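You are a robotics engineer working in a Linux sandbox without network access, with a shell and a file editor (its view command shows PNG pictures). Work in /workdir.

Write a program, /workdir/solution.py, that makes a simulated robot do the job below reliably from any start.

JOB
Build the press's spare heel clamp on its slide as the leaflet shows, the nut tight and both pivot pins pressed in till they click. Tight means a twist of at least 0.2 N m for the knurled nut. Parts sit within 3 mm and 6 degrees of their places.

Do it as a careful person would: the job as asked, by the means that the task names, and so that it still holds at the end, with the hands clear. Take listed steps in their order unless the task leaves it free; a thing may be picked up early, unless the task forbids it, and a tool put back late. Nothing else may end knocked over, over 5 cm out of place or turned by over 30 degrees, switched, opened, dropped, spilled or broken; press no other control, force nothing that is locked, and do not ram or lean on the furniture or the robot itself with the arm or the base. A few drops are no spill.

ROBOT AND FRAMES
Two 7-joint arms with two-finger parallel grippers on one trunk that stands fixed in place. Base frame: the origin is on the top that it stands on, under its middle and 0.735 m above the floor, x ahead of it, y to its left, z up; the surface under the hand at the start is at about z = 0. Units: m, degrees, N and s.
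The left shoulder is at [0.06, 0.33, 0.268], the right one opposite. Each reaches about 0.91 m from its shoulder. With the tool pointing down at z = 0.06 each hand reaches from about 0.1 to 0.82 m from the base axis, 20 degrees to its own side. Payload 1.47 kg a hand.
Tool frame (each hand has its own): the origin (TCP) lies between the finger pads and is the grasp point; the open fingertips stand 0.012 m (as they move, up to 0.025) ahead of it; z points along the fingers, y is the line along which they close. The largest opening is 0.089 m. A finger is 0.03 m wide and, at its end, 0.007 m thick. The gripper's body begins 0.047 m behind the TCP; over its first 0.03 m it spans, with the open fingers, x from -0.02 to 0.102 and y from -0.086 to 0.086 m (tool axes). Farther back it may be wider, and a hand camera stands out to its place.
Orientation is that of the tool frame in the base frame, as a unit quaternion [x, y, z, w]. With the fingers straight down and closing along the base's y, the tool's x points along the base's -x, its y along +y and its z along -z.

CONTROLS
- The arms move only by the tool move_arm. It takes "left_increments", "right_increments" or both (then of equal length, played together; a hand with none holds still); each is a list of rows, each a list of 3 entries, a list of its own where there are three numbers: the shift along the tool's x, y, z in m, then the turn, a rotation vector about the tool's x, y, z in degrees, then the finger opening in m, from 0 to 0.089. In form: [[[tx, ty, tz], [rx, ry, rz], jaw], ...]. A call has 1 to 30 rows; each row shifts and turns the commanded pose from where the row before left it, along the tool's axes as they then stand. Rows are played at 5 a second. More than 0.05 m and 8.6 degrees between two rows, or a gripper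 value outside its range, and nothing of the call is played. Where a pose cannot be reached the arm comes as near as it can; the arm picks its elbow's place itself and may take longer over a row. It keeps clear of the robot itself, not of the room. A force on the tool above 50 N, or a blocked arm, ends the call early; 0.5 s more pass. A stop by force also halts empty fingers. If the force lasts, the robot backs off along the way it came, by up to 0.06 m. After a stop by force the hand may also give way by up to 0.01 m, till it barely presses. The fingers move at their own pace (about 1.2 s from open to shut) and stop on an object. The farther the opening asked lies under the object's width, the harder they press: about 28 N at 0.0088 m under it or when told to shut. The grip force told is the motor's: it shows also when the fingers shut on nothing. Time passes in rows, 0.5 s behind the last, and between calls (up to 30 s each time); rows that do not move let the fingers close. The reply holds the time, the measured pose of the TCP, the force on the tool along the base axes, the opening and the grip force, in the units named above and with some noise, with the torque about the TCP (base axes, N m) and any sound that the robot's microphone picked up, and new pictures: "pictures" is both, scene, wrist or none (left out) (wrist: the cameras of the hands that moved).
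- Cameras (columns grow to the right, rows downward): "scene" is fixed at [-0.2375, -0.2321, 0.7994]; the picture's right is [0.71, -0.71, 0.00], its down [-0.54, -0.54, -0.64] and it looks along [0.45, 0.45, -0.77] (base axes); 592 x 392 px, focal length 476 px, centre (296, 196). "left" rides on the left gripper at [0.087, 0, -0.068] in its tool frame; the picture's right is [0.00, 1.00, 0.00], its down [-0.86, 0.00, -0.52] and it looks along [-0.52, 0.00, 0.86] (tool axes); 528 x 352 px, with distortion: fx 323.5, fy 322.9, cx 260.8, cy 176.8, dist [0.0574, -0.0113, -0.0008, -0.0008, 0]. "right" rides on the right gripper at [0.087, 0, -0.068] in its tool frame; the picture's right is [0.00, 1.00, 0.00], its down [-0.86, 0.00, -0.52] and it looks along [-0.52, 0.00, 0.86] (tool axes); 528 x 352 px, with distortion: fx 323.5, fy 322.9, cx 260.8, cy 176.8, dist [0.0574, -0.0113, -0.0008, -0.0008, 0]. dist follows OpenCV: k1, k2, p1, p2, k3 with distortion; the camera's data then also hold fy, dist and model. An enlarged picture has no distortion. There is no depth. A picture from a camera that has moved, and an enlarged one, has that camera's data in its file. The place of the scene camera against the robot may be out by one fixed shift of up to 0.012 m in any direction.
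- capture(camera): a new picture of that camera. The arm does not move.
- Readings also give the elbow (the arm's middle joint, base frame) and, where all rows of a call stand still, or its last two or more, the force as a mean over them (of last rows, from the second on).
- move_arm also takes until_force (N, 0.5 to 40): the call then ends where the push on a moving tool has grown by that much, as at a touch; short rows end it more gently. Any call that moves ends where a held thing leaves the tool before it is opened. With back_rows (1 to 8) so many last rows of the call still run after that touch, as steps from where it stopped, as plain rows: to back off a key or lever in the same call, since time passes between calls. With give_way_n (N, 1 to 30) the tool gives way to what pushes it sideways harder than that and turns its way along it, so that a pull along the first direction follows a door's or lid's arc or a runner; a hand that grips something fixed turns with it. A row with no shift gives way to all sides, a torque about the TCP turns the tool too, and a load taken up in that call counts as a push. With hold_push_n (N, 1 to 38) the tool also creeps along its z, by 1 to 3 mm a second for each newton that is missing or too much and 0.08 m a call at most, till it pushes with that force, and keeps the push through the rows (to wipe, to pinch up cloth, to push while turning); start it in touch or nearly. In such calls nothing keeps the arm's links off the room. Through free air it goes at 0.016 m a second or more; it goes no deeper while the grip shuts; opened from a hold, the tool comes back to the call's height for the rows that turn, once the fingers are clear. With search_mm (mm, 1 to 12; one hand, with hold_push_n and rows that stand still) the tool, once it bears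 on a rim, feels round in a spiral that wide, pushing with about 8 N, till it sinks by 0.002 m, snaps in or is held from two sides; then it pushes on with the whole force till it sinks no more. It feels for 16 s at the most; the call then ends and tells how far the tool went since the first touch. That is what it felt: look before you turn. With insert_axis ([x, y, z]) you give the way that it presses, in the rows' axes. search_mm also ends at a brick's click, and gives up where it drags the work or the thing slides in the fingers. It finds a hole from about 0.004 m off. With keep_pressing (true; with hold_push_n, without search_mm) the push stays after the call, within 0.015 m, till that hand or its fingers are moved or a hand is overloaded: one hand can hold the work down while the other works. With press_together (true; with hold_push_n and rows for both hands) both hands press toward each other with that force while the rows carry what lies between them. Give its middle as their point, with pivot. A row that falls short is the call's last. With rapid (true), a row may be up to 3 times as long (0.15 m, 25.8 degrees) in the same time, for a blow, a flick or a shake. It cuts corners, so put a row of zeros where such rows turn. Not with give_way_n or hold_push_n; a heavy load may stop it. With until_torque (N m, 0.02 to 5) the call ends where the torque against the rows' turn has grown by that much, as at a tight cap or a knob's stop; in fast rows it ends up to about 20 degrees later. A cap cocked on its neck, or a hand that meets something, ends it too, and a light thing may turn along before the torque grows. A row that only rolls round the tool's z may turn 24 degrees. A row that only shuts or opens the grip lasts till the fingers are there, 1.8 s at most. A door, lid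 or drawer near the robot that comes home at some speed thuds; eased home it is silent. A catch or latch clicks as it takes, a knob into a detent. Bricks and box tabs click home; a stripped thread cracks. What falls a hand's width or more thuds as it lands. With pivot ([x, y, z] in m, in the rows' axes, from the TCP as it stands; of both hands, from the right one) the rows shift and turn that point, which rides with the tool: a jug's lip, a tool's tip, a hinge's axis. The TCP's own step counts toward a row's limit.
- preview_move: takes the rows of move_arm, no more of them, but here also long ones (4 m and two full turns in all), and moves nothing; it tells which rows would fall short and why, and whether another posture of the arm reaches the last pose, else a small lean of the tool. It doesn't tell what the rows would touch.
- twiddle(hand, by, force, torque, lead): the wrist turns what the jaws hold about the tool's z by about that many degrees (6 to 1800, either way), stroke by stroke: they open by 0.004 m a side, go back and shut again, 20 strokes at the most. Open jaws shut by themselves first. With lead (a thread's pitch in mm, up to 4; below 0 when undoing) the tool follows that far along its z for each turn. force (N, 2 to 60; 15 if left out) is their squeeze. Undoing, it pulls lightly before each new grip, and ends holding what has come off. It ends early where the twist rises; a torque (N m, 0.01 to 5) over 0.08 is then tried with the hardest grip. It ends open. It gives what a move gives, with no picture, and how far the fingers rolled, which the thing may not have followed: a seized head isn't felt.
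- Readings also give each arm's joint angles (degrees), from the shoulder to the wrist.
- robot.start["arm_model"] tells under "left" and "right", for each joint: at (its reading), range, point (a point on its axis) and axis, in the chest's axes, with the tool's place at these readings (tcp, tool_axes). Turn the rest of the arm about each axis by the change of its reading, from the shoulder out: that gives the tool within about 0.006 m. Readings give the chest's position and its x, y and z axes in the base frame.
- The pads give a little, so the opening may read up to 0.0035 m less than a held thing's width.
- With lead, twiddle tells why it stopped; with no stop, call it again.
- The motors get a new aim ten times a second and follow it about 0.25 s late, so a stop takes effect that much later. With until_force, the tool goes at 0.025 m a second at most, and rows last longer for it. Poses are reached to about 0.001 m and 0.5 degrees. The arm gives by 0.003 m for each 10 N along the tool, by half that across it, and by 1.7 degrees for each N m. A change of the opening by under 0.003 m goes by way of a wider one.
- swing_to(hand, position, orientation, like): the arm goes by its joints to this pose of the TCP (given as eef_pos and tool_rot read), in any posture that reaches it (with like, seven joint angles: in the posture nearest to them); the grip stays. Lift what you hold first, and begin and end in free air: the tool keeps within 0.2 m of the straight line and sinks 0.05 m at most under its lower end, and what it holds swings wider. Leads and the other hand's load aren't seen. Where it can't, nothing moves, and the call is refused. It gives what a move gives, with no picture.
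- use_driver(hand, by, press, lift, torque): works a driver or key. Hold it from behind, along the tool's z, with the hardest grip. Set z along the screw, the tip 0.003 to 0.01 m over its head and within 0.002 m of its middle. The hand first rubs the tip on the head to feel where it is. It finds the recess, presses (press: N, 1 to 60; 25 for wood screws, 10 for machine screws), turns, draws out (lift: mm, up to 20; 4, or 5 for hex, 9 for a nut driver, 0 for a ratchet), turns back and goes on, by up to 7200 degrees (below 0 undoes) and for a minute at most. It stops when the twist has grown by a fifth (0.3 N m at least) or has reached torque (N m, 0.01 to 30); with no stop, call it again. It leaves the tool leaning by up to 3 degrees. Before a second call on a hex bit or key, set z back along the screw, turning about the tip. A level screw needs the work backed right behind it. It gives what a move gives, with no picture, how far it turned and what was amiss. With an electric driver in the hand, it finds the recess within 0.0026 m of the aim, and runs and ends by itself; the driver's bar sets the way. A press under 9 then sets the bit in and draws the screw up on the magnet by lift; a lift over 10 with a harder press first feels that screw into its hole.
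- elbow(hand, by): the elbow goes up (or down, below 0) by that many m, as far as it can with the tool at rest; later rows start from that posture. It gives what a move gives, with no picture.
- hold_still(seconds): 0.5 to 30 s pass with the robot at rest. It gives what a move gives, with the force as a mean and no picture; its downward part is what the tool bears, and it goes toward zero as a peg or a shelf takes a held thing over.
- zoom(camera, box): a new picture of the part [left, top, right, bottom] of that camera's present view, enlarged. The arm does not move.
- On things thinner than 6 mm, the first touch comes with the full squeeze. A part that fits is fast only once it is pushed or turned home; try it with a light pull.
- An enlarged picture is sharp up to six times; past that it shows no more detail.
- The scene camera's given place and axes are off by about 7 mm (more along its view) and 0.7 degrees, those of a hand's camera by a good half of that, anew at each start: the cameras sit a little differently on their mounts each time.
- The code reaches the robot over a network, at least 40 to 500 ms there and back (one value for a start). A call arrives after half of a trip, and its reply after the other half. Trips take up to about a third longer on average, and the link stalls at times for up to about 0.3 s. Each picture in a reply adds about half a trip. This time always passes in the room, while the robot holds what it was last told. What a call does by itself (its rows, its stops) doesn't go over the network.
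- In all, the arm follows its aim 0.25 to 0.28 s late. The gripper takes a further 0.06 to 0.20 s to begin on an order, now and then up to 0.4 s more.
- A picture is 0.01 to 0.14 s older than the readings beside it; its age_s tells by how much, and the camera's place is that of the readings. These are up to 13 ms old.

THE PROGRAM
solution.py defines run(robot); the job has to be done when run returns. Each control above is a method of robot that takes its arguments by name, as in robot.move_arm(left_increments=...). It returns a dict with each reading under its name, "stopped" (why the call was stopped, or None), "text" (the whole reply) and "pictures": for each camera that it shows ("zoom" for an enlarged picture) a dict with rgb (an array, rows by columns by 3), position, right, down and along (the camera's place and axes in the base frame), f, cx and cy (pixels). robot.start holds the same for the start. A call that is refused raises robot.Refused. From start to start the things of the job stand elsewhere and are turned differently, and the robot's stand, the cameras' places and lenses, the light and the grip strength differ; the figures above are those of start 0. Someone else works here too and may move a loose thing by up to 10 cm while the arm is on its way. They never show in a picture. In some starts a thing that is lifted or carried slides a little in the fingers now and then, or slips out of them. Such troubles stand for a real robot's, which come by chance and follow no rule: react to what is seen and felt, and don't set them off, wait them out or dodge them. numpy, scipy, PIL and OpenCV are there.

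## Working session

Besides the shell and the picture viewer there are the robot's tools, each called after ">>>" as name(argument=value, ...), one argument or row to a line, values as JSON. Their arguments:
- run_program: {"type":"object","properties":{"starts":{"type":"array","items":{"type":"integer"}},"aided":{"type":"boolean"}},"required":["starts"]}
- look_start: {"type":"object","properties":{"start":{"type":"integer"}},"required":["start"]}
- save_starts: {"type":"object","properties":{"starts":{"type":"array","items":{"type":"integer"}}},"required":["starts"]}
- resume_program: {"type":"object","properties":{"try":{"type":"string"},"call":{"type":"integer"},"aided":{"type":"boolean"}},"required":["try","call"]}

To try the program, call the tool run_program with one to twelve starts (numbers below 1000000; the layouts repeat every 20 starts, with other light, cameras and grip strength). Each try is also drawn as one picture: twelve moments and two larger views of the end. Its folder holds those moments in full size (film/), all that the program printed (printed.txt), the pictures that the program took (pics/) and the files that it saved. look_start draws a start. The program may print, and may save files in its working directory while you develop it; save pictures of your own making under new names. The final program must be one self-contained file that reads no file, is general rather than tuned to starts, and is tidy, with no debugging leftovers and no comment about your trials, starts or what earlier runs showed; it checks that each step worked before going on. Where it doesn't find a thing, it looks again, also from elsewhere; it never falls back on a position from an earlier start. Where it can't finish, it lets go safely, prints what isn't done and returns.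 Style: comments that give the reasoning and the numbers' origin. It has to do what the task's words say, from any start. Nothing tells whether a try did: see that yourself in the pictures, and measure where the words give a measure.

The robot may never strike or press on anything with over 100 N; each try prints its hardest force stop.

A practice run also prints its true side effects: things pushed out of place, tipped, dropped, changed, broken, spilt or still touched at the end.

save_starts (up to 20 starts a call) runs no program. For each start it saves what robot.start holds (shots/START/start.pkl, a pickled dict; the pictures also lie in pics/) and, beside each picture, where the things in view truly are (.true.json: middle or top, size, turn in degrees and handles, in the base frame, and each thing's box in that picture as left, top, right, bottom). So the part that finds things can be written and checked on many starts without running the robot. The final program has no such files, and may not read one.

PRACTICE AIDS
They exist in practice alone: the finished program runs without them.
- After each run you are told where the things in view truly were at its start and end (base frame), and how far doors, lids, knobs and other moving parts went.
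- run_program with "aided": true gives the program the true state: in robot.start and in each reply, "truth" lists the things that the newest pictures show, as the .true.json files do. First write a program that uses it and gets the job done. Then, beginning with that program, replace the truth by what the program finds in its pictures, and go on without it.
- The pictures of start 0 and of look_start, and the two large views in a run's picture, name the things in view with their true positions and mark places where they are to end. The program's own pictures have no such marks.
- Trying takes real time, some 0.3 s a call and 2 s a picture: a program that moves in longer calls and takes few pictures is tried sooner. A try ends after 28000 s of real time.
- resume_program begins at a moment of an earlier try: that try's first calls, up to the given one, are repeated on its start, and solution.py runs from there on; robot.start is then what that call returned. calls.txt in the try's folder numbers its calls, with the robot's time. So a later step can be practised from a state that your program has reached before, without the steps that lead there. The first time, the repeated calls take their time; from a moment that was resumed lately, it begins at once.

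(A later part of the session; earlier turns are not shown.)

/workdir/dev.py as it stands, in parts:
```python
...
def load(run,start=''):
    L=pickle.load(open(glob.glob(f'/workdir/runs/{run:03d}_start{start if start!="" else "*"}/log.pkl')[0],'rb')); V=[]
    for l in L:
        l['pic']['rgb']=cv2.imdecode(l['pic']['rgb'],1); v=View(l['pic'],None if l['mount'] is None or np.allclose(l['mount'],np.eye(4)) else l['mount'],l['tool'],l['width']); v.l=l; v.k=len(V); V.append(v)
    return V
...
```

```bash
cd /workdir && t(){ sed -n "$2p" runs/033_start$1/trace.txt | sed 's/head pan, tilt: [^]]*]//; s/ q\[[^]]*\]//' | cut -c1-330; }; t 40 209,216; echo; grep -h -B3 -A2 "  search" runs/033_*/dbg.txt runs/028_*/dbg.txt | grep "down\|search\|check" | sed 's/head pan.*| //' | cut -c1-130 | head -70; grep -h "check.* arm [0-9]" runs/033_*/dbg.txt | awk '{printf "%s ",$6}'
```

```text
209 zoom l look<_look2<see_held 34
210 t542.5 l play<line<insert {'until_force': 5} p[269.3  17.   60.9] F[0.2, -0.6, -2.5] M[-0.04, 0.0, 0.06] w23.9 
211 t545.1 l play<line<insert {'until_force': 5} p[268.6  18.   51.6] F[0.2, -0.2, -3.7] M[0.04, -0.02, 0.07] w23.9 stopped in row 9 (left hand): the force on the tool changed by as much as was asked
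212 t562.4 l play<insert<_insert2 {'hold_push_n': 10, 'search_mm': 3} p[273.2  20.3  49.4] F[2.5, -7.7, 4.9] M[-0.09, -0.02, 0.46] w23.4 the left tool went since the first touch: [0.0045, 0.0024, -0.0019]
213 t564.5 l play<line<rise  p[272.1  21.1  62.4] F[5.7, -9.4, -5.1] M[-0.23, -0.35, 0.59] w23.8 
214 preview_move l reaches<try_travel<bring 35
215 t567.8 l play<try_travel<bring  p[263.9  20.5  62.2] F[0.7, 0.0, 0.0] M[0.01, 0.02, 0.0] w0.0 stopped in row 8 (left hand): the held thing left the tool
216 t568.9 l play<grip<put_on  p[263.5  20.9  62.3] F[-0.3, -0.1, -0.2] M[0.02, -0.03, 0.01] w0.0 

  down [-0.2 -0.8 25.6] [ 0.1 -0.5 -1.6]
  search [-0.5 -1.  -0.6] [1.4 0.2 0.9] : [-0.0011, -0.0003, -0.0046] | stopped in row 3 (left hand): it sank and bears again, or 
  check 25 heel band 0.9 (-0.4,0.2,0.1,1.4)
  down [ 0.8 -1.4 16.8] [-0.8 -0.2  0.3]
  search [1.  0.7 6.5] [ 1.8 -1.4 -0.2] : [0.0001, 0.0021, -0.0102] | stopped in row 3 (left hand): it sank and bears again, or is
  check 28 knurled nut 0.95 (0.5,0.7,7.7,-0.0)
  down [-0.2  0.1  6.1] [ 0.2 -0.2 -3.7]
  search [4.4 2.4 3.9] [ 2.5 -7.7  4.9] : [0.0045, 0.0024, -0.0019]
  down [-0.  -1.   4.5] [ 0.1  1.  -1.1]
  search [-0.7 -1.1 -0.2] [ 1.3  1.2 -0.4] : [-0.0009, -0.0001, -0.0003] | stopped in row 3 (left hand): it sank and bears again, 
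  check 16 heel band 0.95 (-0.8,-0.5,0.1,0.4)
  down [-0.5 -0.5 16.6] [0.6 0.1 0.4]
  search [ 0.6 -0.1  8.5] [ 3.1  1.6 -0.3] : [0.0003, -0.0003, -0.0001]
  check 19 knurled nut 0.98 (0.5,-0.1,8.2,-0.0)
  down [0.8 1.9 3.8] [ 0.8 -0.3 -3.8]
  search [ 1.6  1.2 -1.8] [-1.5 -6.9  5.8] : [0.0008, -0.0004, -0.0014]
  check 26 green arm 0.89 (-0.4,1.5,-0.0,2.1)
  down [-0.1 -0.3  8.2] [ 0.  -0.4  0. ]
  search [-0.6 -0.4  1.4] [-0.4  0.7 -0.5] : [-0.0011, 0.0002, -0.006] | stopped in row 3 (left hand): it sank and bears again, or
  check 31 red arm's pivot pin 0.91 (-0.0,0.1,1.3,-0.0)
  down [ 0.5  0.3 20.7] [-0.4  0.1  0.1]
  search [ 0.8 -0.4 -0.3] [0.  0.3 1. ] : [0.0011, -0.0001, -0.0088] | heard: snap | stopped in row 3 (left hand): it sank and bea
  check 37 green arm's pivot pin 0.96 (0.5,-0.1,2.1,-0.0)
  down [ 0.3 -0.3 13.4] [-0.3 -0.2 -1.6]
  search [0.2 0.1 0.5] [ 0.6 -0.1 -1.6] : [-0.0001, 0.0008, -0.0115] | stopped in row 3 (left hand): it sank and bears again, or i
  check 41 tie bar 0.97 (3.6,-0.9,0.0,-0.4)
  down [0.9 0.  8. ] [-0.6  0.  -0.2]
  search [-1.2  0.5  0.8] [-0.1  0.3  0.5] : [-0.0024, 0.0006, 0.0] | stopped in row 3 (left hand): it sank and bears again, or is
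  check 13 last pin 0.97 (-0.1,0.0,0.0,0.1)
  down [ 1.1 -2.3 25.7] [ 0.5 -0.1 -1.1]
  search [ 0.  -0.6 -0.4] [-0.4 -1.1  0.3] : [-0.001, 0.0018, -0.0258] | stopped in row 3 (left hand): it sank and bears again, or
  check 16 heel band 0.96 (-0.3,0.4,-0.2,1.3)
  down [-0.5 -0.8  8.5] [ 1.3  0.4 -0.9]
  search [-0.1  0.4  1.4] [-0.1 -0.5 -0.9] : [0.0, 0.0011, -0.0062] | heard: snap | stopped in row 3 (left hand): it sank and bear
  check 31 red arm's pivot pin 0.97 (0.4,0.3,-0.3,-0.0)
  down [-0.5 -0.   7.6] [ 0.1 -1.3 -2.4]
  search [-0.8 -0.1  0.3] [ 0.   0.2 -2.6] : [-0.001, 0.001, -0.0066] | heard: snap | stopped in row 3 (left hand): it sank and be
  check 37 green arm's pivot pin 0.95 (0.1,-0.2,0.7,-0.0)
  down [ 0.  -0.6  8.2] [ 1.1  0.5 -1. ]
  search [ 1.3 -0.2 -0.5] [0.5 0.  0.6] h: [0.0009, -0.0006, -0.0077] | stopped in row 3 (right hand): it sank and bears again, or
  check 40 red arm's pivot pin 0.95 (0.8,-0.5,1.3,0.0)
  down [ 0.2 -0.3  8.4] [0.2 1.2 0.4]
  search [ 1.6  0.7 -2. ] [-0.9 -0.2  0.8] h: [0.0007, 0.0007, -0.0093] | heard: snap | stopped in row 3 (right hand): it sank and
  check 46 green arm's pivot pin 0.96 (1.3,-0.2,-0.5,0.0)
  down [ 1.   0.3 12.6] [-0.3 -0.6 -2.7]
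  search [0.1 2.3 5.1] [-0.7 -2.4  0.3] : [-0.0015, 0.0019, -0.0035] | stopped in row 3 (left hand): it sank and bears again, or i
  check 38 red arm's pivot pin 0.93 (0.4,-0.3,6.5,-0.0)
  down [ 1.4  0.6 13. ] [ 1.   0.6 -2.6]
  search [-0.8 -0.2  1.9] [-0.3  0.3 -2.1] : [-0.0016, -0.0009, -0.0064] | stopped in row 3 (left hand): it sank and bears again, 
  check 44 green arm's pivot pin 0.93 (-0.1,-0.1,3.8,-0.0)
  down [-0.3  0.6 17.6] [ 0.  -0.6 -1.1]
  search [ 0.5 -0.9  1.1] [0.5 0.2 1.5] h: [0.0007, -0.0022, 0.0003] | stopped in row 3 (right hand): it sank and bears again, or 
  check 18 last pin 0.91 (0.1,-0.2,0.0,0.1)
  down [ 0.2 -0.1 24.8] [-1.2  0.4  0.3]
  search [ 0.  -0.2 -0.3] [ 0.3 -0.7  0.2] : [-0.0001, -0.0002, -0.0252] | stopped in row 3 (left hand): it sank and bears again, 
  check 21 heel band 0.93 (0.0,0.2,-0.0,0.4)
  down [ 0.3 -0.1  8.5] [ 0.3 -0.6  0.1]
  search [-0.  -1.8 -0.3] [0.4 0.7 0.4] h: [-0.0004, -0.0019, -0.0082] | heard: snap | stopped in row 3 (right hand): it sank and 
  check 40 red arm's pivot pin 0.95 (-0.3,-0.3,2.1,-0.0)
  down [ 0.1 -0.7  7.4] [-0.4  1.  -1.1]
  search [-0.2 -0.8 -0.8] [ 0.6  0.3 -2.7] h: [-0.0004, -0.001, -0.0076] | heard: snap | stopped in row 3 (right hand): it sank an
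  check 46 green arm's pivot pin 0.95 (-0.0,-0.2,0.2,0.0)
  down [ 0.1 -0.5 17.7] [-0.4  0.2 -0.2]
  search [0.1 1.8 0.1] [-0.7  0.   0.8] : [0.0001, 0.0023, 0.0001] | stopped in row 3 (left hand): it sank and bears again, or is 
  check 13 last pin 0.94 (0.4,0.4,0.0,-0.2)
  down [0.2 0.6 8.3] [ 1.2 -0.2 -0.4]
  search [0.7 1.3 0.5] [0.4 0.6 0.8] : [0.0003, 0.0013, -0.007] | heard: snap | stopped in row 3 (left hand): it sank and bears ag
  check 31 red arm's pivot pin 0.91 (-0.0,0.6,0.7,0.0)
  down [-0.5  1.1  8.5] [-0.5  0.7  0.6]
  search [-0.2 -1.   1.2] [-0.3  0.1 -1.3] h: [0.0004, -0.0025, -0.0073] | stopped in row 3 (right hand): it sank and bears again,
(0.0,0.1,0.0,-0.2) (0.4,0.3,0.1,0.0) (-0.4,1.5,-0.0,2.1) (0.9,0.5,0.0,0.0) (-0.3,1.5,-0.1,2.1) (0.7,0.9,-0.0,1.6) (0.1,0.8,-0.0,1.5) (0.4,-0.5,-0.0,-0.1) (0.5,0.0,-0.1,0.8) (0.9,-0.1,-0.1,-0.1) (0.7,0.2,-0.0,0.7) (0.4,-0.2,-0.1,0.1) (0.2,0.3,-0.0,0.5) (0.1,0.1,-0.1,0.3) (0.0,-0.3,-0.2,0.6) (-0.4,0.4,0.1,0.3) (-0.2,-0.0,-0.1,0.5) (1.3,-0.4,-0.1,0.1) (0.9,-0.5,-0.0,-0.1) (0.2,0.0,0.0,0.0) (-0.4,0.1,0.1,0.1) (0.2,0.7,0.1,0.1) (0.0,-0.2,-0.1,0.0) (0.1,-0.4,-0.0,0.1) (0.1,-0.4,-0.0,-0.2) (0.0,0.3,-0.1,0.1) (-0.5,0.2,-0.1,-0.1) (0.0,0.4,-0.1,0.1) (0.4,0.1,-0.1,-0.2) (0.3,-0.5,-0.1,0.6) (0.3,0.1,-0.0,0.0) (-0.4,0.5,0.0,-0.1) (0.2,0.6,-0.1,0.2) (-0.3,0.9,-0.1,-0.2) (0.3,0.7,-0.1,0.1) (0.1,0.0,-0.0,0.4) (0.1,-0.3,-0.0,0.7) (-0.4,-0.3,-0.1,1.1) (0.1,-0.5,-0.2,-0.0) (0.2,0.0,-0.0,1.1) (0.2,-0.1,-0.1,1.1) (0.2,-0.1,-0.1,1.0) (0.1,-0.1,-0.1,1.0) (-0.3,-0.1,-0.0,-0.1) (0.8,0.4,-0.0,0.2) (0.3,0.4,-0.1,-0.2) (0.2,0.4,-0.1,0.2) (-0.6,0.0,-0.0,-0.2) (-0.0,0.9,-0.1,0.6) (-0.2,0.4,-0.0,0.7) 
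```

```bash
cd /workdir && for d in runs/033_* runs/028_*; do echo -n "$(basename $d) "; grep -h "check.* heel band" $d/dbg.txt | awk '{printf "%s ",$6}'; echo; done; p(){ echo "#### $1"; awk "/== $2/{f=1} f" runs/033_start$1/dbg.txt | grep -v "stopover\|STATE" | sed 's/head pan.*| //; s/array//g' | cut -c1-170 | head -$3; }; p 54 "red arm " 62; p 57 "red arm " 22
```

```text
033_start40 (-0.4,0.2,0.1,1.4) 
033_start41 (-0.8,-0.5,0.1,0.4) (-0.6,-0.0,0.0,0.5) 
033_start42 (-0.3,0.4,-0.2,1.3) (-0.6,0.5,-0.1,1.3) 
033_start44 (-0.7,-0.6,0.1,0.1) (0.1,-0.6,-0.1,0.4) 
033_start47 (-0.6,0.4,0.2,0.1) (-0.5,0.3,0.0,0.1) 
033_start49 (0.0,0.2,-0.0,0.4) (0.7,-0.1,-0.1,0.4) 
033_start52 (-0.7,0.2,0.1,0.1) (-0.5,0.2,-0.0,0.2) 
033_start53 
033_start54 (-1.0,-0.2,-0.1,0.4) 
033_start55 (0.5,0.9,-0.2,-0.1) (0.5,1.2,-0.1,-0.1) 
033_start57 (0.4,0.8,-0.0,0.0) 
028_start10 (-0.2,0.7,0.1,-0.6) (-0.9,0.6,0.0,-0.5) 
028_start11 (-0.3,1.1,0.0,-0.1) (-0.5,1.4,0.1,-0.3) 
028_start16 (0.9,0.3,-0.0,0.2) (-0.6,0.4,-0.0,0.3) 
028_start17 (0.3,0.5,-0.1,-0.3) 
028_start18 (0.6,-0.3,-0.0,-0.9) (0.5,-0.7,-0.1,-0.8) 
028_start19 (-0.1,-0.4,0.1,-0.4) (0.4,-0.3,-0.1,-0.3) 
028_start2 (0.5,-0.4,0.0,0.0) 
028_start3 (-0.4,0.4,0.1,-0.2) (-0.9,0.4,0.1,-0.1) 
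028_start5 (-0.4,0.2,0.1,0.6) (-0.4,-0.1,0.1,0.7) 
028_start6 (0.3,0.1,0.0,0.1) (0.5,-0.7,-0.1,-0.0) 
028_start8 (0.2,1.0,0.0,0.1) (0.3,1.1,-0.0,0.0) 
028_start9 (0.3,-0.3,0.1,-0.2) (-0.2,-0.2,0.1,-0.1) 
#### 54
== red arm 368.4
  choose right 1.46 1.46 True [([ 65., 249.,  27., -65.,   0.,   0.]), ([ 32., 248.,  45., -36.,   0.,   0.])]
  sight 24 red arm 0.92 (139.1,-106.7,0.0,3.2)
  grip 378.0 0.0 22.5 miss [ 0.6 -0.7 -1.5] [ 0.8  0.9 -0.4]
red arm: the fingers did not shut on it
SETBACK 381.2 [ 135.1 -104.5    0. ]
  cands 25 [(0.93, '(49.5,-79.1,-0.0,4.6)'), (0.64, '(52.0,-80.9,17.5,-84.8,tilt171)'), (0.46, '(92.7,-78.6,14.9,-169.9,tilt90)')]
  examine 26 red arm 0.95 (49.5,-79.1,-0.0,4.6) (49.9,-78.9,0.1,4.5)
  choose right 3.79 3.79 True [([ 80., 256.,  29., -79.,  10.,   2.]), ([ 55., 306.,  29., -55.,   8.,   6.])]
  sight 32 red arm 0.89 (49.9,-79.0,0.0,4.6)
  grip 451.2 22.3 27.6 miss [-0.4  0.9  0.1] [ 0.5 -0.3 -0.1]
red arm: it lay awkwardly and had to be moved first
SETBACK 461.8 [245.9 -80.6  99.3]
  cands 33 [(0.86, '(179.2,-80.6,-0.0,4.7)'), (0.62, '(189.3,-83.0,18.0,4.7)'), (0.61, '(181.7,-83.5,35.5,-84.3,tilt171)')]
  examine 34 red arm 0.97 (179.2,-80.6,-0.0,4.7) (179.5,-80.3,0.7,4.6)
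  choose right 1.42 1.42 True [([ 59., 292.,  27., -58.,   0.,   0.]), ([ 32., 248.,  45., -36.,   0.,   0.])]
  sight 36 red arm 0.95 (179.4,-80.8,0.0,4.7)
  grip 482.6 24.1 27.5 miss [ 0.5  0.2 -0.4] [ 0.2 -0.7 -0.2]
  held 37 0.96 [-0.6 -0.3  0.9] [ 0.  -0.2  0. ] 24.1
  down [-0.1 -0.1  3.8] [ 0.1  0.1 -2.7]
  search [ 3.2  0.6 -3.1] [-2.1  5.8  3. ] h: [0.0033, 0.0009, -0.0022]
  check 38 red arm 0.91 (-0.4,-0.3,-0.1,1.1)
== green arm 513.4
  choose right 2.38 2.26 True [([ 41., 394.,  29., -34.,   6.,   8.]), ([ -0., 214.,  47.,   4.,  -1.,  10.])]
  sight 39 green arm 0.87 (338.9,-77.7,0.0,2.6)
  choose right 2.38 2.26 True [([ 39., 404.,  29., -33.,   5.,   8.]), ([ -0., 214.,  47.,   4.,  -1.,  10.])]
  sight 40 green arm 0.94 (338.9,-78.0,0.0,2.5)
  grip 523.8 23.9 27.9 miss [0.4 0.4 1.4] [-0.2 -0.3 -0.5]
  held 41 0.91 [-2.8 -0.1  5.1] [-0.3  1.9  0.5] 23.3
  held 42 0.96 [ 0.2  0.  -0.5] [-0.1  0.  -0. ] 23.3
  down [ 0.1 -0.6  0. ] [-0.4  0.2 -3.2]
  check 43 green arm 0.82 (0.1,-0.5,-0.2,-0.0)
== red arm's pivot pin 543.2
  check 45 red arm 0.87 (0.2,0.0,-0.0,1.1)
  choose right 6.7 5.51 False [([-41., 136.,  56., -24.,   4.,   9.]), ([ 37., 227.,  58.,  38.,  -6.,   8.])]
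  sight 46 red arm's pivot pin 0.97 (156.5,-417.0,28.0,69.3)
  grip 567.8 0.0 20.9 miss [ -0.2  -0.6 -34.1] [-0.6  0.1  0.7]
red arm's pivot pin: the fingers did not shut on it
SETBACK 570.4 [ 161.7 -415.5   28. ]
  sight 47 red arm's pivot pin 0.82 (156.6,-416.7,28.0,74.8)
  check 49 red arm 0.89 (0.2,-0.1,-0.1,1.1)
  choose right 6.75 6.57 False [([-42., 133.,  56., -18.,   3.,  10.]), ([ 37., 227.,  58.,  38.,  -6.,   8.])]
  sight 50 red arm's pivot pin 0.93 (156.7,-416.8,28.0,71.6)
  grip 596.7 0.0 22.0 miss [ -1.3   0.8 -34.4] [ 0.1  0.  -0.1]
red arm's pivot pin: the fingers did not shut on it
SETBACK 599.3 [ 156.6 -416.7   28. ]
  sight 51 red arm's pivot pin 0.88 (156.3,-417.0,28.0,72.1)
  check 53 red arm 0.82 (0.2,-0.1,-0.1,1.0)
  choose right 6.81 6.58 False [([-43., 133.,  56., -20.,   3.,   9.]), ([ 37., 227.,  58.,  38.,  -6.,   8.])]
  sight 54 red arm's pivot pin 0.95 (156.5,-416.8,28.0,70.6)
  grip 626.0 0.0 21.9 miss [ -0.1   0.5 -33.4] [ 0.2 -0.5  0.1]
red arm's pivot pin: the fingers did not shut on it
SETBACK 628.8 [ 156.3 -417.    28. ]
  sight 55 red arm's pivot pin 0.88 (156.6,-416.5,28.0,71.2)
  check 57 red arm 0.86 (0.1,-0.1,-0.1,1.0)
  choose right 6.61 6.58 False [([-42., 133.,  56.,  -7.,   1.,  10.]), ([ 37., 227.,  58.,  38.,  -6.,   8.])]
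  sight 58 red arm's pivot pin 0.96 (156.6,-416.7,28.0,69.9)
  grip 656.9 17.5 28.1 miss [0.3 0.  0.6] [0.4 0.3 0.4]
  held 59 0.88 [-0.4 -0.2  1.1] [-0.1 -0.6  0.5] 17.5
  down [-0.7 -0.4  7.7] [ 0.5 -1.  -2.1]
  SOUND 334 676.8 play<insert<_insert2 [ 241.5 -193.9   57.5] the right tool went since the first touch: [-0.0011, -0.0008, -0.0075] | heard: snap | stopped in row 3 (rig
  search [-1.  -0.4 -0.9] [-0.3 -0.1  0.7] h: [-0.0011, -0.0008, -0.0075] | heard: snap | stopped in row 3 (right hand): it sank and bears again, or is held from two side
#### 57
== red arm 373.3
  choose right 6.1 4.59 True [([ 49., 165.,  30., -59.,  17.,  10.]), ([  8., 212.,  48., -13.,   5.,  19.])]
  sight 21 red arm 0.9 (139.9,-208.3,0.0,-5.7)
  grip 382.9 0.3 21.3 miss [-0.7 -0.1 -0.9] [-0.1 -0.5 -0.1]
red arm: the fingers did not shut on it
SETBACK 386.0 [ 137.3 -200.     0. ]
  cands 22 [(0.89, '(53.1,-161.0,0.1,-6.3)'), (0.59, '(52.3,-161.9,17.2,-95.0,tilt172)'), (0.59, '(91.9,-167.6,13.9,179.2,tilt91)')]
  cands 24 []
  cands 25 [(0.36, '(77.2,-159.2,14.9,171.9,tilt90)'), (0.31, '(127.0,-181.0,22.2,167.4,tilt90)'), (0.31, '(163.0,-177.8,14.9,169.7,tilt90)')]
  cands 26 [(0.95, '(53.4,-156.6,0.0,-6.6)'), (0.44, '(58.0,-160.3,17.5,-92.3,tilt171)'), (0.42, '(98.0,-164.8,22.2,164.8,tilt90)')]
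  cands 27 [(0.93, '(54.0,-157.1,-0.0,-6.5)'), (0.57, '(92.8,-160.9,17.5,91.4,tilt171)'), (0.43, '(83.9,-160.3,14.9,-178.6,tilt90)')]
  cands 29 []
  cands 30 []
  cands 31 [(0.9, '(54.0,-156.8,-0.0,-6.5)'), (0.48, '(94.6,-153.8,14.9,-175.7,tilt90)'), (0.43, '(64.0,-146.4,22.2,-17.2,tilt90)')]
  cands 32 [(0.92, '(51.6,-159.8,0.8,-6.3)'), (0.59, '(50.9,-160.4,17.6,-95.1,tilt172)'), (0.55, '(90.3,-166.4,14.6,179.5,tilt91)')]
  cands 33 []
  cands 34 []
  cands 35 [(0.86, '(52.8,-157.1,-0.0,-6.4)'), (0.45, '(90.6,-166.1,-0.0,167.2)'), (0.43, '(58.8,-161.9,17.5,-90.3,tilt171)')]
Stopped: the red arm was not found.
Not done: red arm, green arm, red arm's pivot pin, green arm's pivot pin, tie bar.
```

```bash
cd /workdir && grep -n "" runs/033_start54/trace.txt | awk -F'[ :]' '$3>="t556" && $3<="t571"' | sed 's/head pan, tilt: [^]]*]//' | cut -c1-330 | head -8; python3 - <<'E'
import pickle
S=pickle.load(open(f'/workdir/runs/033_start54/states.pkl','rb')); print([(i,x.get('step') or x.get('ks')) for i,x in enumerate(S) if len(x)>4])
S=pickle.load(open(f'/workdir/runs/033_start42/states.pkl','rb')); print([(i,x.get('step') or x.get('ks')) for i,x in enumerate(S) if len(x)>4])
E
awk '/== tie bar/{f=1} f' runs/033_start54/dbg.txt | head -5; grep "preview" runs/033_start54/trace.txt | tail -40 | cut -c1-260 | sort -k5 | uniq -f4 -c | sort -rn | head -6
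```

```text
267:267 t562.9 r play<try_travel<<genexpr>  p[ 168.8 -429.7  124.1] F[-0.2, 0.2, -1.0] M[0.03, 0.02, -0.05] w32.3 q[-62 -62  17 176  17  76   4] 
268:268 t563.7 r play<try_travel<<genexpr>  p[ 168.8 -430.   125.3] F[0.2, 0.6, 0.6] M[0.02, -0.02, 0.01] w32.6 q[-62 -62  17 175  17  76   4] 
270:270 t565.4 r play<line<pick  p[ 161.1 -425.    91.2] F[0.5, -0.6, 1.0] M[0.0, 0.01, 0.01] w32.2 q[-62 -62  20 181  21  71   2] 
271:271 t566.4 r play<line<pick {'until_force': 6} p[ 160.9 -425.    89.7] F[-0.1, 0.0, -0.4] M[0.0, 0.01, -0.03] w32.2 q[-64 -63  23 181  24  72   0] 
272:272 t567.8 r play<grip<pick  p[ 160.9 -425.    89.6] F[-0.6, 0.1, 0.7] M[-0.01, 0.05, 0.04] w0.0 q[-64 -63  23 181  24  72   0] 
273:273 t569.2 r play<grip<pick  p[ 160.9 -425.    89.6] F[-0.5, 0.0, 0.0] M[0.02, 0.03, -0.04] w32.2 q[-64 -63  23 181  24  72   0] 
274:274 t570.4 r play<line<pick  p[ 163.2 -431.8  126.6] F[0.7, 0.4, -0.2] M[0.0, -0.03, 0.0] w32.2 q[-67 -64  20 176  19  79   0] 
[(0, 'height ring'), (1, 'last pin'), (2, 'heel band'), (3, 'knurled nut'), (4, 'red arm'), (5, [26, 31]), (7, [34, 35]), (8, 'green arm'), (9, "red arm's pivot pin"), (10, "green arm's pivot pin"), (11, 'tie bar'), (29, [69, 70]), (47, [72, 73]), (65, [75, 76]), (83, [78, 79])]
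[(0, 'height ring'), (1, 'last pin'), (2, 'heel band'), (3, 'knurled nut'), (4, 'red arm'), (5, 'green arm'), (6, "red arm's pivot pin"), (7, "green arm's pivot pin"), (8, 'tie bar'), (9, None), (10, [42, 43])]
== tie bar 752.2
  STATE 11
  STATE 12
  stopover (261.2,65.2,0.0,63.8) False
  STATE 13
      9 452 preview_move r reaches<can_visit<<genexpr> 80
      9 435 preview_move r reaches<can_visit<<genexpr> 77
      9 418 preview_move r reaches<can_visit<<genexpr> 74
      7 403 preview_move r reaches<can_visit<<genexpr> 71
      1 449 preview_move r reaches<try_travel<look_at 79
      1 446 preview_move r reaches<try_travel<look_at 78
```

```bash
cd /workdir && wc -l src/* && cat src/i_assembly.py
```

```text
    84 src/a_geom.py
   117 src/b_solid.py
    83 src/c_models.py
   261 src/d_vision.py
   269 src/e_motion.py
   196 src/f_parts.py
   199 src/g_job.py
   131 src/h_finder.py
   423 src/i_assembly.py
    16 src/y_run.py
    63 src/z_dev.py
  1842 total
GAPE = 14    # the jaws open this much wider than a part on the way to it
LET_GO = 7   # and only this much where room is short, as among the fitted parts
BACKED_OFF = flat(z=-70)  # from here the hand camera has the grasp in the middle of its picture
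STROKE = 18  # either way; at 23 a finger's corner would meet the band
TIGHT = 0.23  # N m: the 0.2 asked for, plus twice the noise of the wrist's sensor


class Assembly(Finder):
    """Fetches the parts and fits them."""

    def __init__(self, robot):
        super().__init__(robot)
        self.failed = []   # tool poses at which the fingers did not get to the present part
        self.awkward = []  # poses of that part from which it could not be carried to its seat

    @property
    def clicks(self):
        return sum(hand.clicks for hand in self.hands)

    # -- planning

    def arm_on(self, side):
        return next(part for part in self.parts if part.name.endswith("arm") and part.seat[1, 3] * side > 0)

    def seat_of(self, part):
        """The part's pose when it is home. The pins and the bar follow the play that the arms have taken up."""
        seat = self.slide @ part.seat
        if part.solid is PIVOT_PIN:
            seat[:2, 3] = (seat[:2, 3] + self.place_of(self.arm_on(part.seat[1, 3]))[:2, 3]) / 2
        if part.solid is TIE_BAR:
            a, b = (carry(self.place_of(self.arm_on(side)), (88, -6 * side, 0)) for side in (1, -1))
            seat = flat(*(a + b)[:2] / 2, seat[2, 3], np.degrees(np.arctan2(*(a - b)[1::-1])))
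        return seat

    def tool_poses(self, hand, part, T, hold, opening):
        """(cost, tool pose), cheapest first, with the part at T or turned by its symmetry and the tool at `hold` on it."""
        poses = []
        for spin in range(0, 360, part.symmetry or 15):
            tool = T @ flat(yaw=spin) @ hold
            cost = hand.strain(tool) + 10 * abs(tool[2, 1]) + 2 * (1 + tool[2, 2])  # best with level jaws, from above
            wrist = carry(inv(self.slide) @ tool, (0, 0, -200))
            if cost < np.inf and (wrist[2] > 150 or wrist[1] > -260):  # to the right of that lies another job's work
                poses.append((cost, tool))
        roomy = ((cost, self.bench.clearance(tool, opening, but=[part.name]), tool) for cost, tool in cheapest_first(poses))
        return cheapest_first(itertools.islice(((cost + 4 / room, tool) for cost, room, tool in roomy if room), 6))

    def can_visit(self, hand, stops, strict):
        """Can the hand get to each (pose above, pose below) in turn?"""
        joints, corners = hand.joints, [hand.aim]
        for above, below in stops:
            way, joints = self.route(hand, joints, corners[-1], above, strict)
            if way is None or self.follow(hand, joints, hand.sweep(above, below), strict, gripper=False) is None:
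                return False
            corners += way + [below, above]
        return hand.reaches(corners[1:-1])

    def choose(self, choices):
        """The cheapest of the (cost, hand, stops, ...) that can be carried out."""
        choices = cheapest_first(choices)
        for hand in dict.fromkeys(choice[1] for choice in choices):
            self.take_turn(hand)
            self.raise_elbow(hand)
            own = [choice for choice in choices if choice[1] is hand][:40]
            both_ways = ((choice[0] + 2 * (not strict), strict, choice) for choice in own for strict in (True, False))
            for _, strict, choice in cheapest_first(both_ways):
                if self.can_visit(hand, choice[2], strict):
                    print('  choose', hand.side, round(choice[0], 2), round(choices[0][0], 2), strict, [hand.polar(s[1]).round() for s in choice[2]])  #D
                    return choice[1:]
        _dump(self)  #D
        raise Setback("neither hand can get there")

    def hover(self, part, tool):
        """From the tool's pose at the part's seat, its pose with the part just clear of its stud or hole."""
        return pose(self.slide[:3, :3] @ part.wide_berth + (0, 0, part.depth + 10)) @ tool

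    def ways(self, part, grasps, stopover=None):
        """The choices for taking the part from where it lies to its seat, or else to the stopover."""
        for hand, grasp in itertools.product(self.hands, grasps):
            putter, hold = (self.other(hand), grasp.taker) if grasp.taker else (hand, grasp)
            goal = flat(z=grasp.short) @ (self.seat_of(part) if stopover is None else stopover)
            picks = self.tool_poses(hand, part, self.place_of(part), grasp.tool, grasp.width + LET_GO)
            puts = self.tool_poses(putter, part, goal, hold.tool, hold.width + LET_GO) if picks else []
            for (pick_cost, pick), (put_cost, put) in itertools.product(picks[:4], puts[:3]):
                failures = sum(norm(T[:3, 3] - pick[:3, 3]) < 15 and abs(T[:3, 1] @ pick[:3, 1]) > 0.9 for T in self.failed)
                cost = pick_cost + put_cost + grasp.cost + abs(hand.polar(pick)[3] - putter.polar(put)[3]) / 400
                stops = [(pick @ BACKED_OFF, pick), (self.hover(part, put), put)][:1 if grasp.taker else 2]
                way = gliding(pick, put, 8) if grasp.drags else []
                if failures < 3 and all(self.bench.clearance(T, grasp.width, but=[part.name]) for T in way):
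                    yield (cost + 0.5 * hand.parked + 3 * failures, hand, stops, grasp,
                           None if stopover is None else put @ inv(hold.tool))

    def easiest_first(self, part, poses):
        """Those of the poses from which a hand could take the part to its seat with room to spare."""
        poses = [T for T in poses
                 if all(norm(T[:3, 3] - old[:3, 3]) > 15 or norm(turn_of(inv(old) @ T)) > 25 for old in self.awkward)]
        seating = [(cost + grasp.cost, hand, grasp, put) for hand, grasp in itertools.product(self.hands, part.grasps)
                   if poses and (poses[0] @ grasp.tool)[2, 2] < -0.4
                   for cost, put in self.tool_poses(hand, part, flat(z=grasp.short) @ self.seat_of(part), grasp.tool,
                                                    grasp.width + LET_GO)[:1]]
        priced = []
        for T in poses:
            priced += cheapest_first((cost + more, T, hand, [(pick @ BACKED_OFF, pick), (self.hover(part, put), put)])
                                     for cost, hand, grasp, put in cheapest_first(seating)[:6]
                                     for more, pick in self.tool_poses(hand, part, T, grasp.tool, grasp.width + GAPE))[:1]
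        priced = cheapest_first(priced)[:40]
        yield from itertools.islice((T for _, T, hand, stops in priced if self.can_visit(hand, stops, False)), 8)
        yield from (T for _, T, _, _ in priced[:8])  # these may be barred only by where the other hand stands now

    def free_spots(self, part):
        """Poses in which the part could be laid on the bench beside the slide."""
        lies = part.lies[-1 if tilt_of(self.place_of(part)) > 45 and not part.symmetry else 0][::4]
        poses = [self.slide @ flat(x, y) @ flat(*-carry(lie, part.middle)[:2]) @ lie
                 for x, y, lie in itertools.product((-20, 40, 100), (-210, -150, 150, 210, 270, 330), lies)]
        return [T for T in poses if not self.bench.touches(carry(T, part.solid.points), but=[part.name], berth=25)]

    def dragged_spots(self, part):
        """Poses to which the part could be dragged over the bench."""
        now = self.place_of(part)
        poses = [flat(*shift) @ now for distance in (40, 80, 130) for shift in arc(0, 0, distance, 0, 330, 12)]
        return [T for T in poses if now[2, 3] < 1 and not any(
            self.bench.touches(carry(on_way, part.solid.points), but=[part.name]) for on_way in gliding(now, T, 8))]

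    def plan(self, part):
        """The hand, its stops, the grasp, and a stopover if the part is not to be carried straight to its seat."""
        lifting = [grasp for grasp in (*part.grasps, *part.spare_grasps) if not grasp.drags]
        dragging = [grasp for grasp in part.spare_grasps if grasp.drags]

        def options():
            now, dowel = self.place_of(part), carry(self.slide, (-14, np.copysign(66, part.seat[1, 3]), 18))
            if dragging and norm(carry(now @ inv(self.seat_of(part)), dowel) - dowel) < 3:
                yield dragging, self.seat_of(part)  # an arm that has swung round on its dowel is swung back
            yield part.grasps, None
            self.awkward.append(now)
            if dragging:
                yield from ((dragging, T) for T in self.easiest_first(part, self.dragged_spots(part)))
            on_edge = part.symmetry and abs(now[2, 1]) > 0.7
            attitude = toppling(part.solid, np.copysign(90, now[2, 1])) if on_edge else flat()
            yield from ((lifting, T @ attitude) for T in self.easiest_first(part, self.free_spots(part)))

        for grasps, stopover in options():
            with contextlib.suppress(Setback):
                if stopover is not None: print('  stopover', xyy(stopover), grasps is dragging)  #D
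                return self.choose(self.ways(part, grasps, stopover))
        raise Setback("neither hand can get hold of it")

    # -- taking a part

    def approach(self, part):
        """Brings an open hand over the part and has a close look. Returns the plan, made to fit what it sees."""
        for _ in range(5):
            hand, [(above, pick), *_], grasp, stopover = self.plan(part)
            if hand.mount_error is None:
                self.calibrate(hand)
                print('  cal', hand.side, xyy(self.slide), hand.mount_error[:3, 3], turn_of(hand.mount_error))  #D
                continue
            roomy = self.bench.clearance(pick, grasp.width + GAPE, but=[part.name]) >= 3
            before, hand.jaw = self.place_of(part), grasp.width + (GAPE if roomy else LET_GO)
            self.travel(hand, above)
            if not self.sight(part, hand.look(part.box(before, 20))) and not self.sight(part, hand.look()):
                raise Setback("it is not where it was")
            pick = part.offset(before, self.place_of(part)) @ pick
            if part.is_near(before, self.place_of(part), 12, 8) and self.bench.clearance(pick, hand.jaw, but=[part.name]):
                return hand, pick, grasp, stopover
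        raise Setback("it does not stay put")

    def pick(self, hand, pick, grasp):
        """Goes down to the pose `pick` and shuts the hand on the part there."""
        opened = hand.jaw
        hand.line(pick @ flat(z=-35), 12)
        if hand.line(pick, 4, until_force=6) and (inv(pick) @ hand.T)[2, 3] < -3:
            self.failed.append(pick)
            trouble = "the fingers met something on the way to it"
        else:
            hand.grip(0)
            hand.held = inv(hand.T) @ pick @ inv(grasp.tool)
            hand.held[1, 3] = inv(grasp.tool)[1, 3]  # the jaws centre the part
            print('  grip', _NOW[0], hand.width.round(1), hand.reply[hand.side + '_finger_force'], 'miss', (inv(pick) @ hand.T)[:3, 3], hand.force)  #D
            if abs(hand.width - grasp.width) < 3.5:
                return
            trouble = "the fingers did not shut on it"
        hand.grip(opened)
        hand.line(pick @ BACKED_OFF, 12)
        raise Setback(trouble)

    def see_held(self, hand, part):
        """Looks how the part lies in the jaws now. Returns whether it has slid much."""
        expected, pads = hand.T @ hand.held, hand.T @ flat(z=18)
        view = hand.look(part.box(expected, 12))
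        score, T = refine(part.solid, expected, view, IN_JAWS, pads)
        if score < 0.75:
            print('  held first', round(score, 2))  #D
            slid = [pads @ pose((x, 0, z), (0, turn, 0)) @ inv(pads) @ expected
                    for x, z, turn in itertools.product((0, -7, 7, -14, 14), (0, 7), (0, -12, 12, -24, 24))]
            fits = [fit(part.solid, start, [view], (5, 4, 3, 2, 1), IN_JAWS, pads) for start in slid]
            rough = max(fits, key=lambda fitted: support(part.solid, fitted, view))
            score, T = best_first([(score, T), refine(part.solid, rough, view, IN_JAWS, pads)])[0]
        print('  held', view.k, round(score, 2), (inv(pads) @ T @ inv(expected) @ pads)[:3, 3], turn_of(inv(pads) @ T @ inv(expected) @ pads), hand.width.round(1)); _mark(view, part.name, T)  #D
        if score < 0.5:
            raise Setback("it does not lie in the fingers as it should")
        hand.held = inv(hand.T) @ T
        return not part.is_near(expected, T, 4, 3)

    def hand_over(self, giver, part, grasp):
        """Passes the part to the other hand, the two tools level and facing each other. Returns that hand."""
        taker, load = self.other(giver), carry(giver.held, part.solid.points[::3])
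        facing = downward(yaw=-np.copysign(90, giver.shoulder[1])) @ pose(turn=(0, 90, 0)) @ flat(z=-20)
        self.raise_elbow(taker)
        taker.jaw = grasp.taker.width + GAPE
        for strict, y, (x, z) in itertools.product((True, False), (0, -130), ((330, 200), (450, 200), (400, 380))):
            if self.try_travel(giver, flat(x, y, z) @ facing, strict, load):
                self.see_held(giver, part)
                take = giver.T @ giver.held @ grasp.taker.tool
                if self.try_travel(taker, take @ BACKED_OFF, strict):
                    self.pick(taker, take, grasp.taker)
                    self.let_go(giver, grasp.width)
                    return taker
        raise Setback("the hands have no room to pass it over")

    # -- seating it

    def bring(self, hand, part, grasp):
        """Carries the part to just above its seat. Returns its pose at the seat, turned as suits the hand."""
        short = flat(z=grasp.short + 2)  # the last 2 need no guiding, should it have slid in the jaws
        poses = self.tool_poses(hand, part, short @ self.seat_of(part), inv(hand.held), grasp.width + LET_GO)
        poses = cheapest_first((cost + norm(turn_of(inv(hand.aim) @ T)) / 100, inv(short) @ T) for cost, T in poses)
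        for strict, (_, home) in itertools.product((True, False), poses):
            if self.try_travel(hand, self.hover(part, home), strict, carry(hand.held, part.solid.points[::3])):
                return home @ hand.held
        _dump(self, held=hand.held)  #D
        raise Setback("there is no free way to its seat")

    def insert(self, hand, part, grasp):
        """Lowers the part onto its stud or into its hole, feeling for the way in if it lands on the rim."""
        rest = max(part.proud, grasp.short)
        for spiral in (3, 3, 4, 4, 5):
            seat = self.bring(hand, part, grasp)
            if self.see_held(hand, part):
                continue
            home = seat @ inv(hand.held)
            if not hand.line(flat(z=part.depth + 3) @ home, 3, until_force=5):
                hand.line(flat(z=rest - 2) @ home, 1.5, until_force=5)
            print('  down', hand.T[:3, 3] - home[:3, 3], hand.force)  #D
            if rest + 2.5 < hand.T[2, 3] - home[2, 3] < part.depth + 3:
                hand.play([hand.aim] * 3, hold_push_n=10, search_mm=spiral, insert_axis=(-hand.aim[2, :3]).tolist())
                print('  search', hand.T[:3, 3] - home[:3, 3], hand.force, short(hand.reply)[40:])  #D
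            if hand.T[2, 3] - home[2, 3] < rest + 2.5:
                return
            hand.rise(home[2, 3] + part.depth + 10 - hand.aim[2, 3], 3)
        raise Setback("it does not go onto its seat")

    def let_go(self, hand, width):
        hand.grip(width + LET_GO)
        hand.line(hand.aim @ flat(z=-20), 5)
        hand.line(hand.aim @ flat(z=-50), 15)

    def check(self, hand, part):
        """Makes sure by a picture that the part is at its seat. Returns how high it stands above it."""
        seat = self.slide @ part.seat
        view, others = hand.look(part.box(seat, 15)), self.bench.around(part.name, seat)
        # One picture cannot tell a shift from a rise: parts on a bolt's axis are free in height, the others sideways.
        freedom = (0.4, 0.4, 6, 0.5, 0.5, 1) if part.proud else (4, 4, 0.1, 0.1, 0.1, 4)
        score, T = best_first(refine(part.solid, flat(z=z) @ seat, view, freedom, others=others) for z in {0, part.proud})[0]
        miss = inv(seat) @ T
        print('  check', view.k, part.name, round(score, 2), xyy(miss)); _mark(view, part.name, T)  #D
        if score < 0.55 or norm(miss[:2, 3]) > 3 or (part.symmetry and abs(yaw_of(miss)) > 5):
            raise Setback("it does not sit in its place")
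        self.bench.things[part.name] = (part.solid, T)
        return miss[2, 3]

    def put_on(self, part):
        """One attempt at fetching the part and setting it on its seat."""
        hand, pick, grasp, stopover = self.approach(part)
        self.pick(hand, pick, grasp)
        del self.bench.things[part.name]
        spot = pick @ inv(grasp.tool)  # where it is set down again unless it gets seated
        try:
            if grasp.drags:
                hand.play(gliding(hand.aim, stopover @ inv(hand.held), 25), until_force=12)
            else:
                hand.rise(12 - part.solid.bounds[0][2], 5)
            if grasp.taker:
                hand = self.hand_over(hand, part, grasp)
            if stopover is not None:
                spot = stopover
                raise Setback("it lay awkwardly and had to be moved first")
            self.insert(hand, part, grasp)
        except (Setback, self.robot.Refused):
            with contextlib.suppress(Setback):
                self.take_turn(hand)
                hand.grip(0)
            if grasp.drags:
                self.let_go(hand, grasp.width)
            elif hand.width > 3:
                self.set_down(hand, part, spot)
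            raise
        finally:
            part.last_seen = hand.T[:3, 3]
        self.let_go(hand, grasp.width)
        self.check(hand, part)

    def set_down(self, hand, part, T):
        """Sets the held part down at the pose T or, if there is no way there, on whatever lies below."""
        tool = T @ inv(hand.held)
        with contextlib.suppress(Setback):
            self.travel(hand, flat(z=30 - part.solid.bounds[0][2]) @ tool, carry(hand.held, part.solid.points[::3]))
        with contextlib.suppress(Setback):
            hand.rise(tool[2, 3] - 2 - hand.aim[2, 3], 2, until_force=4)
            if part.is_pin and tilt_of(T) < 10 and hand.T[2, 3] > tool[2, 3] + 10:
                hand.play([hand.aim] * 3, hold_push_n=8, search_mm=4, insert_axis=(-hand.aim[2, :3]).tolist())
        self.let_go(hand, hand.width)

    # -- the nut and the pivot pins

    def tighten(self, part):
        """Runs the nut down and tightens it. The band's wall leaves the fingers room for short strokes only.

        The pads are long enough to stay at one height while the nut sinks between them."""
        seat, grasp, choices = self.seat_of(part), part.grasps[0], []
        for hand, spin in itertools.product(self.hands, (0, 180)):
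            tool = seat @ flat(yaw=spin) @ grasp.tool
            cost = max(hand.strain(tool @ flat(yaw=angle)) for angle in (-STROKE, 0, STROKE)) + 2 * hand.parked
            if cost < np.inf:
                choices.append((cost, hand, [(flat(z=40) @ tool, tool)]))
        hand, [(above, middle)] = self.choose(choices)
        opened = hand.jaw = grasp.width + LET_GO
        self.travel(hand, above)
        if hand.line(middle, 3, until_force=6):
            hand.line(above, 8)
            raise Setback("the fingers met something on the way to it")
        quick, slow = ([middle @ flat(yaw=angle) for angle in np.linspace(-STROKE, STROKE, rows)] for rows in (3, 16))
        tight = False
        for strokes in [64] + [8] * 8:  # a stroke takes it down by a tenth of the 1.25 pitch, and it has 8 to go
            for _ in range(strokes // 4):  # with a light grip, about 10 N, which slips harmlessly once the nut is down
                hand.play(quick[:1] + (quick + quick[::-1]) * 4, [opened] + ([23] * 3 + [opened] * 3) * 4)
            hand.grip(0)
            hand.play(slow[1:], until_torque=0.4)  # the hardest grip slips at about this twist; the stop guards the thread
            hand.grip(opened)
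            hand.line(quick[0], 5)
            tight = hand.holds_twist(2 * STROKE, TIGHT)
            print('  tight', tight, _NOW[0], hand.reply['stopped'], hand.reply['fingers rolled'], hand.T[:3, 3] - middle[:3, 3])  #D
            hand.line(middle if tight else quick[0], 5)
            if tight:
                break
        self.let_go(hand, grasp.width)
        if not tight:
            raise Stuck("the nut is still loose after twice the turns that it needs")
        if self.check(hand, part) > 0.6 * part.proud:
            raise Setback("it has got tight without running down")

    def press(self, part, clicks):
        """Presses a pivot pin with the shut fingertips, no harder than it takes to raise the count of clicks."""
        head, choices = self.seat_of(part) @ flat(z=part.solid.bounds[1][2]), []
        for hand, pitch in itertools.product(self.hands, (0, -10, 10, -20, 20)):
            # A pitched fingertip bears with its lower corner.
            hold = downward() @ pose(turn=(0, pitch, 0)) @ flat(12 * np.sign(pitch), 0, -fingertip(0))
            for cost, tool in self.tool_poses(hand, part, head, hold, 0)[:3]:
                choices.append((cost + abs(pitch) / 5 + 2 * hand.parked, hand, [(flat(z=part.proud + 15) @ tool, tool)]))
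        hand, [(above, home)] = self.choose(choices)
        hand.jaw = 0
        self.travel(hand, above)
        hand.grip(0)
        for force in (12, 19, 26):  # a stop overshoots by up to 20 N, so this stays under the robot's own limit of 50
            if not hand.line(flat(z=part.proud + 4) @ home, 2, until_force=6):
                hand.line(flat(z=-12) @ home, 0.7, until_force=force)
            print('  press', force, hand.T[:3, 3] - home[:3, 3], hand.force, short(hand.reply)[:40])  #D
            hand.line(above, 4)
            if self.clicks > clicks:
                break
        hand.jaw = 30
        hand.line(hand.aim @ flat(z=-40), 15)
        self.check(hand, part)
        if self.clicks == clicks:
            raise Setback("it does not click")

    # -- the whole job

    def fit_part(self, part):
        """One step of the leaflet, tried again after setbacks till the same one keeps coming back."""
        if self.bench.touches(carry(self.seat_of(part), part.solid.points), only=["left base", "right base"]):
            raise Stuck(f"the robot's own base stands where the {part.name} has to go")
        self.failed, self.awkward, troubles, on_seat, clicks = [], [], [], False, self.clicks
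        while all(troubles.count(trouble) < 5 for trouble in troubles):
            try:
                if not on_seat and (part.last_seen is not None or self.place_of(part) is None):
                    self.locate(part)
                    on_seat = any(part.is_near(self.place_of(part), flat(z=z) @ self.seat_of(part), 2.5, 3)
                                  for z in np.arange(0, part.proud + 1, 2))
                if not on_seat:
                    if part.solid is PIVOT_PIN:  # till it is pinned, a knock can swing the arm away from the hole
                        for arm in self.inspect([self.arm_on(part.seat[1, 3])]):
                            self.fit_part(arm)
                    part.last_seen = self.place_of(part)[:3, 3]
                    self.put_on(part)
                    on_seat = True
                if part.solid is NUT:
                    self.tighten(part)
                if part.solid is PIVOT_PIN:
                    self.press(part, clicks)
                return
            except (Setback, self.robot.Refused) as trouble:
                print(f"{part.name}: {trouble}")
                troubles.append(str(trouble)[:30])  # its kind, without any figures that follow
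                print('SETBACK', _NOW[0], part.last_seen)  #D
        raise Stuck(f"the {part.name} could not be fitted")

    def inspect(self, parts):
        """Looks over the clamp, from a second side where needed. Returns those of the parts not seen in place."""
        doubtful = list(parts)
        hands = [hand for hand in self.hands if hand.mount_error is not None]
        for twist in (None, 70, -70):
            if doubtful:
                hand, _ = self.look_at(carry(self.slide, (20, 0, 30)), 290, hands, 0 if twist is None else 15, twist)
            for part in list(doubtful):
                with contextlib.suppress(Setback):
                    self.check(hand, part)
                    doubtful.remove(part)
        return doubtful

    def stand_clear(self):
        for hand in self.hands:
            with contextlib.suppress(Setback, self.robot.Refused):
                if self.slide is not None and not hand.parked:
                    self.park(hand)
```

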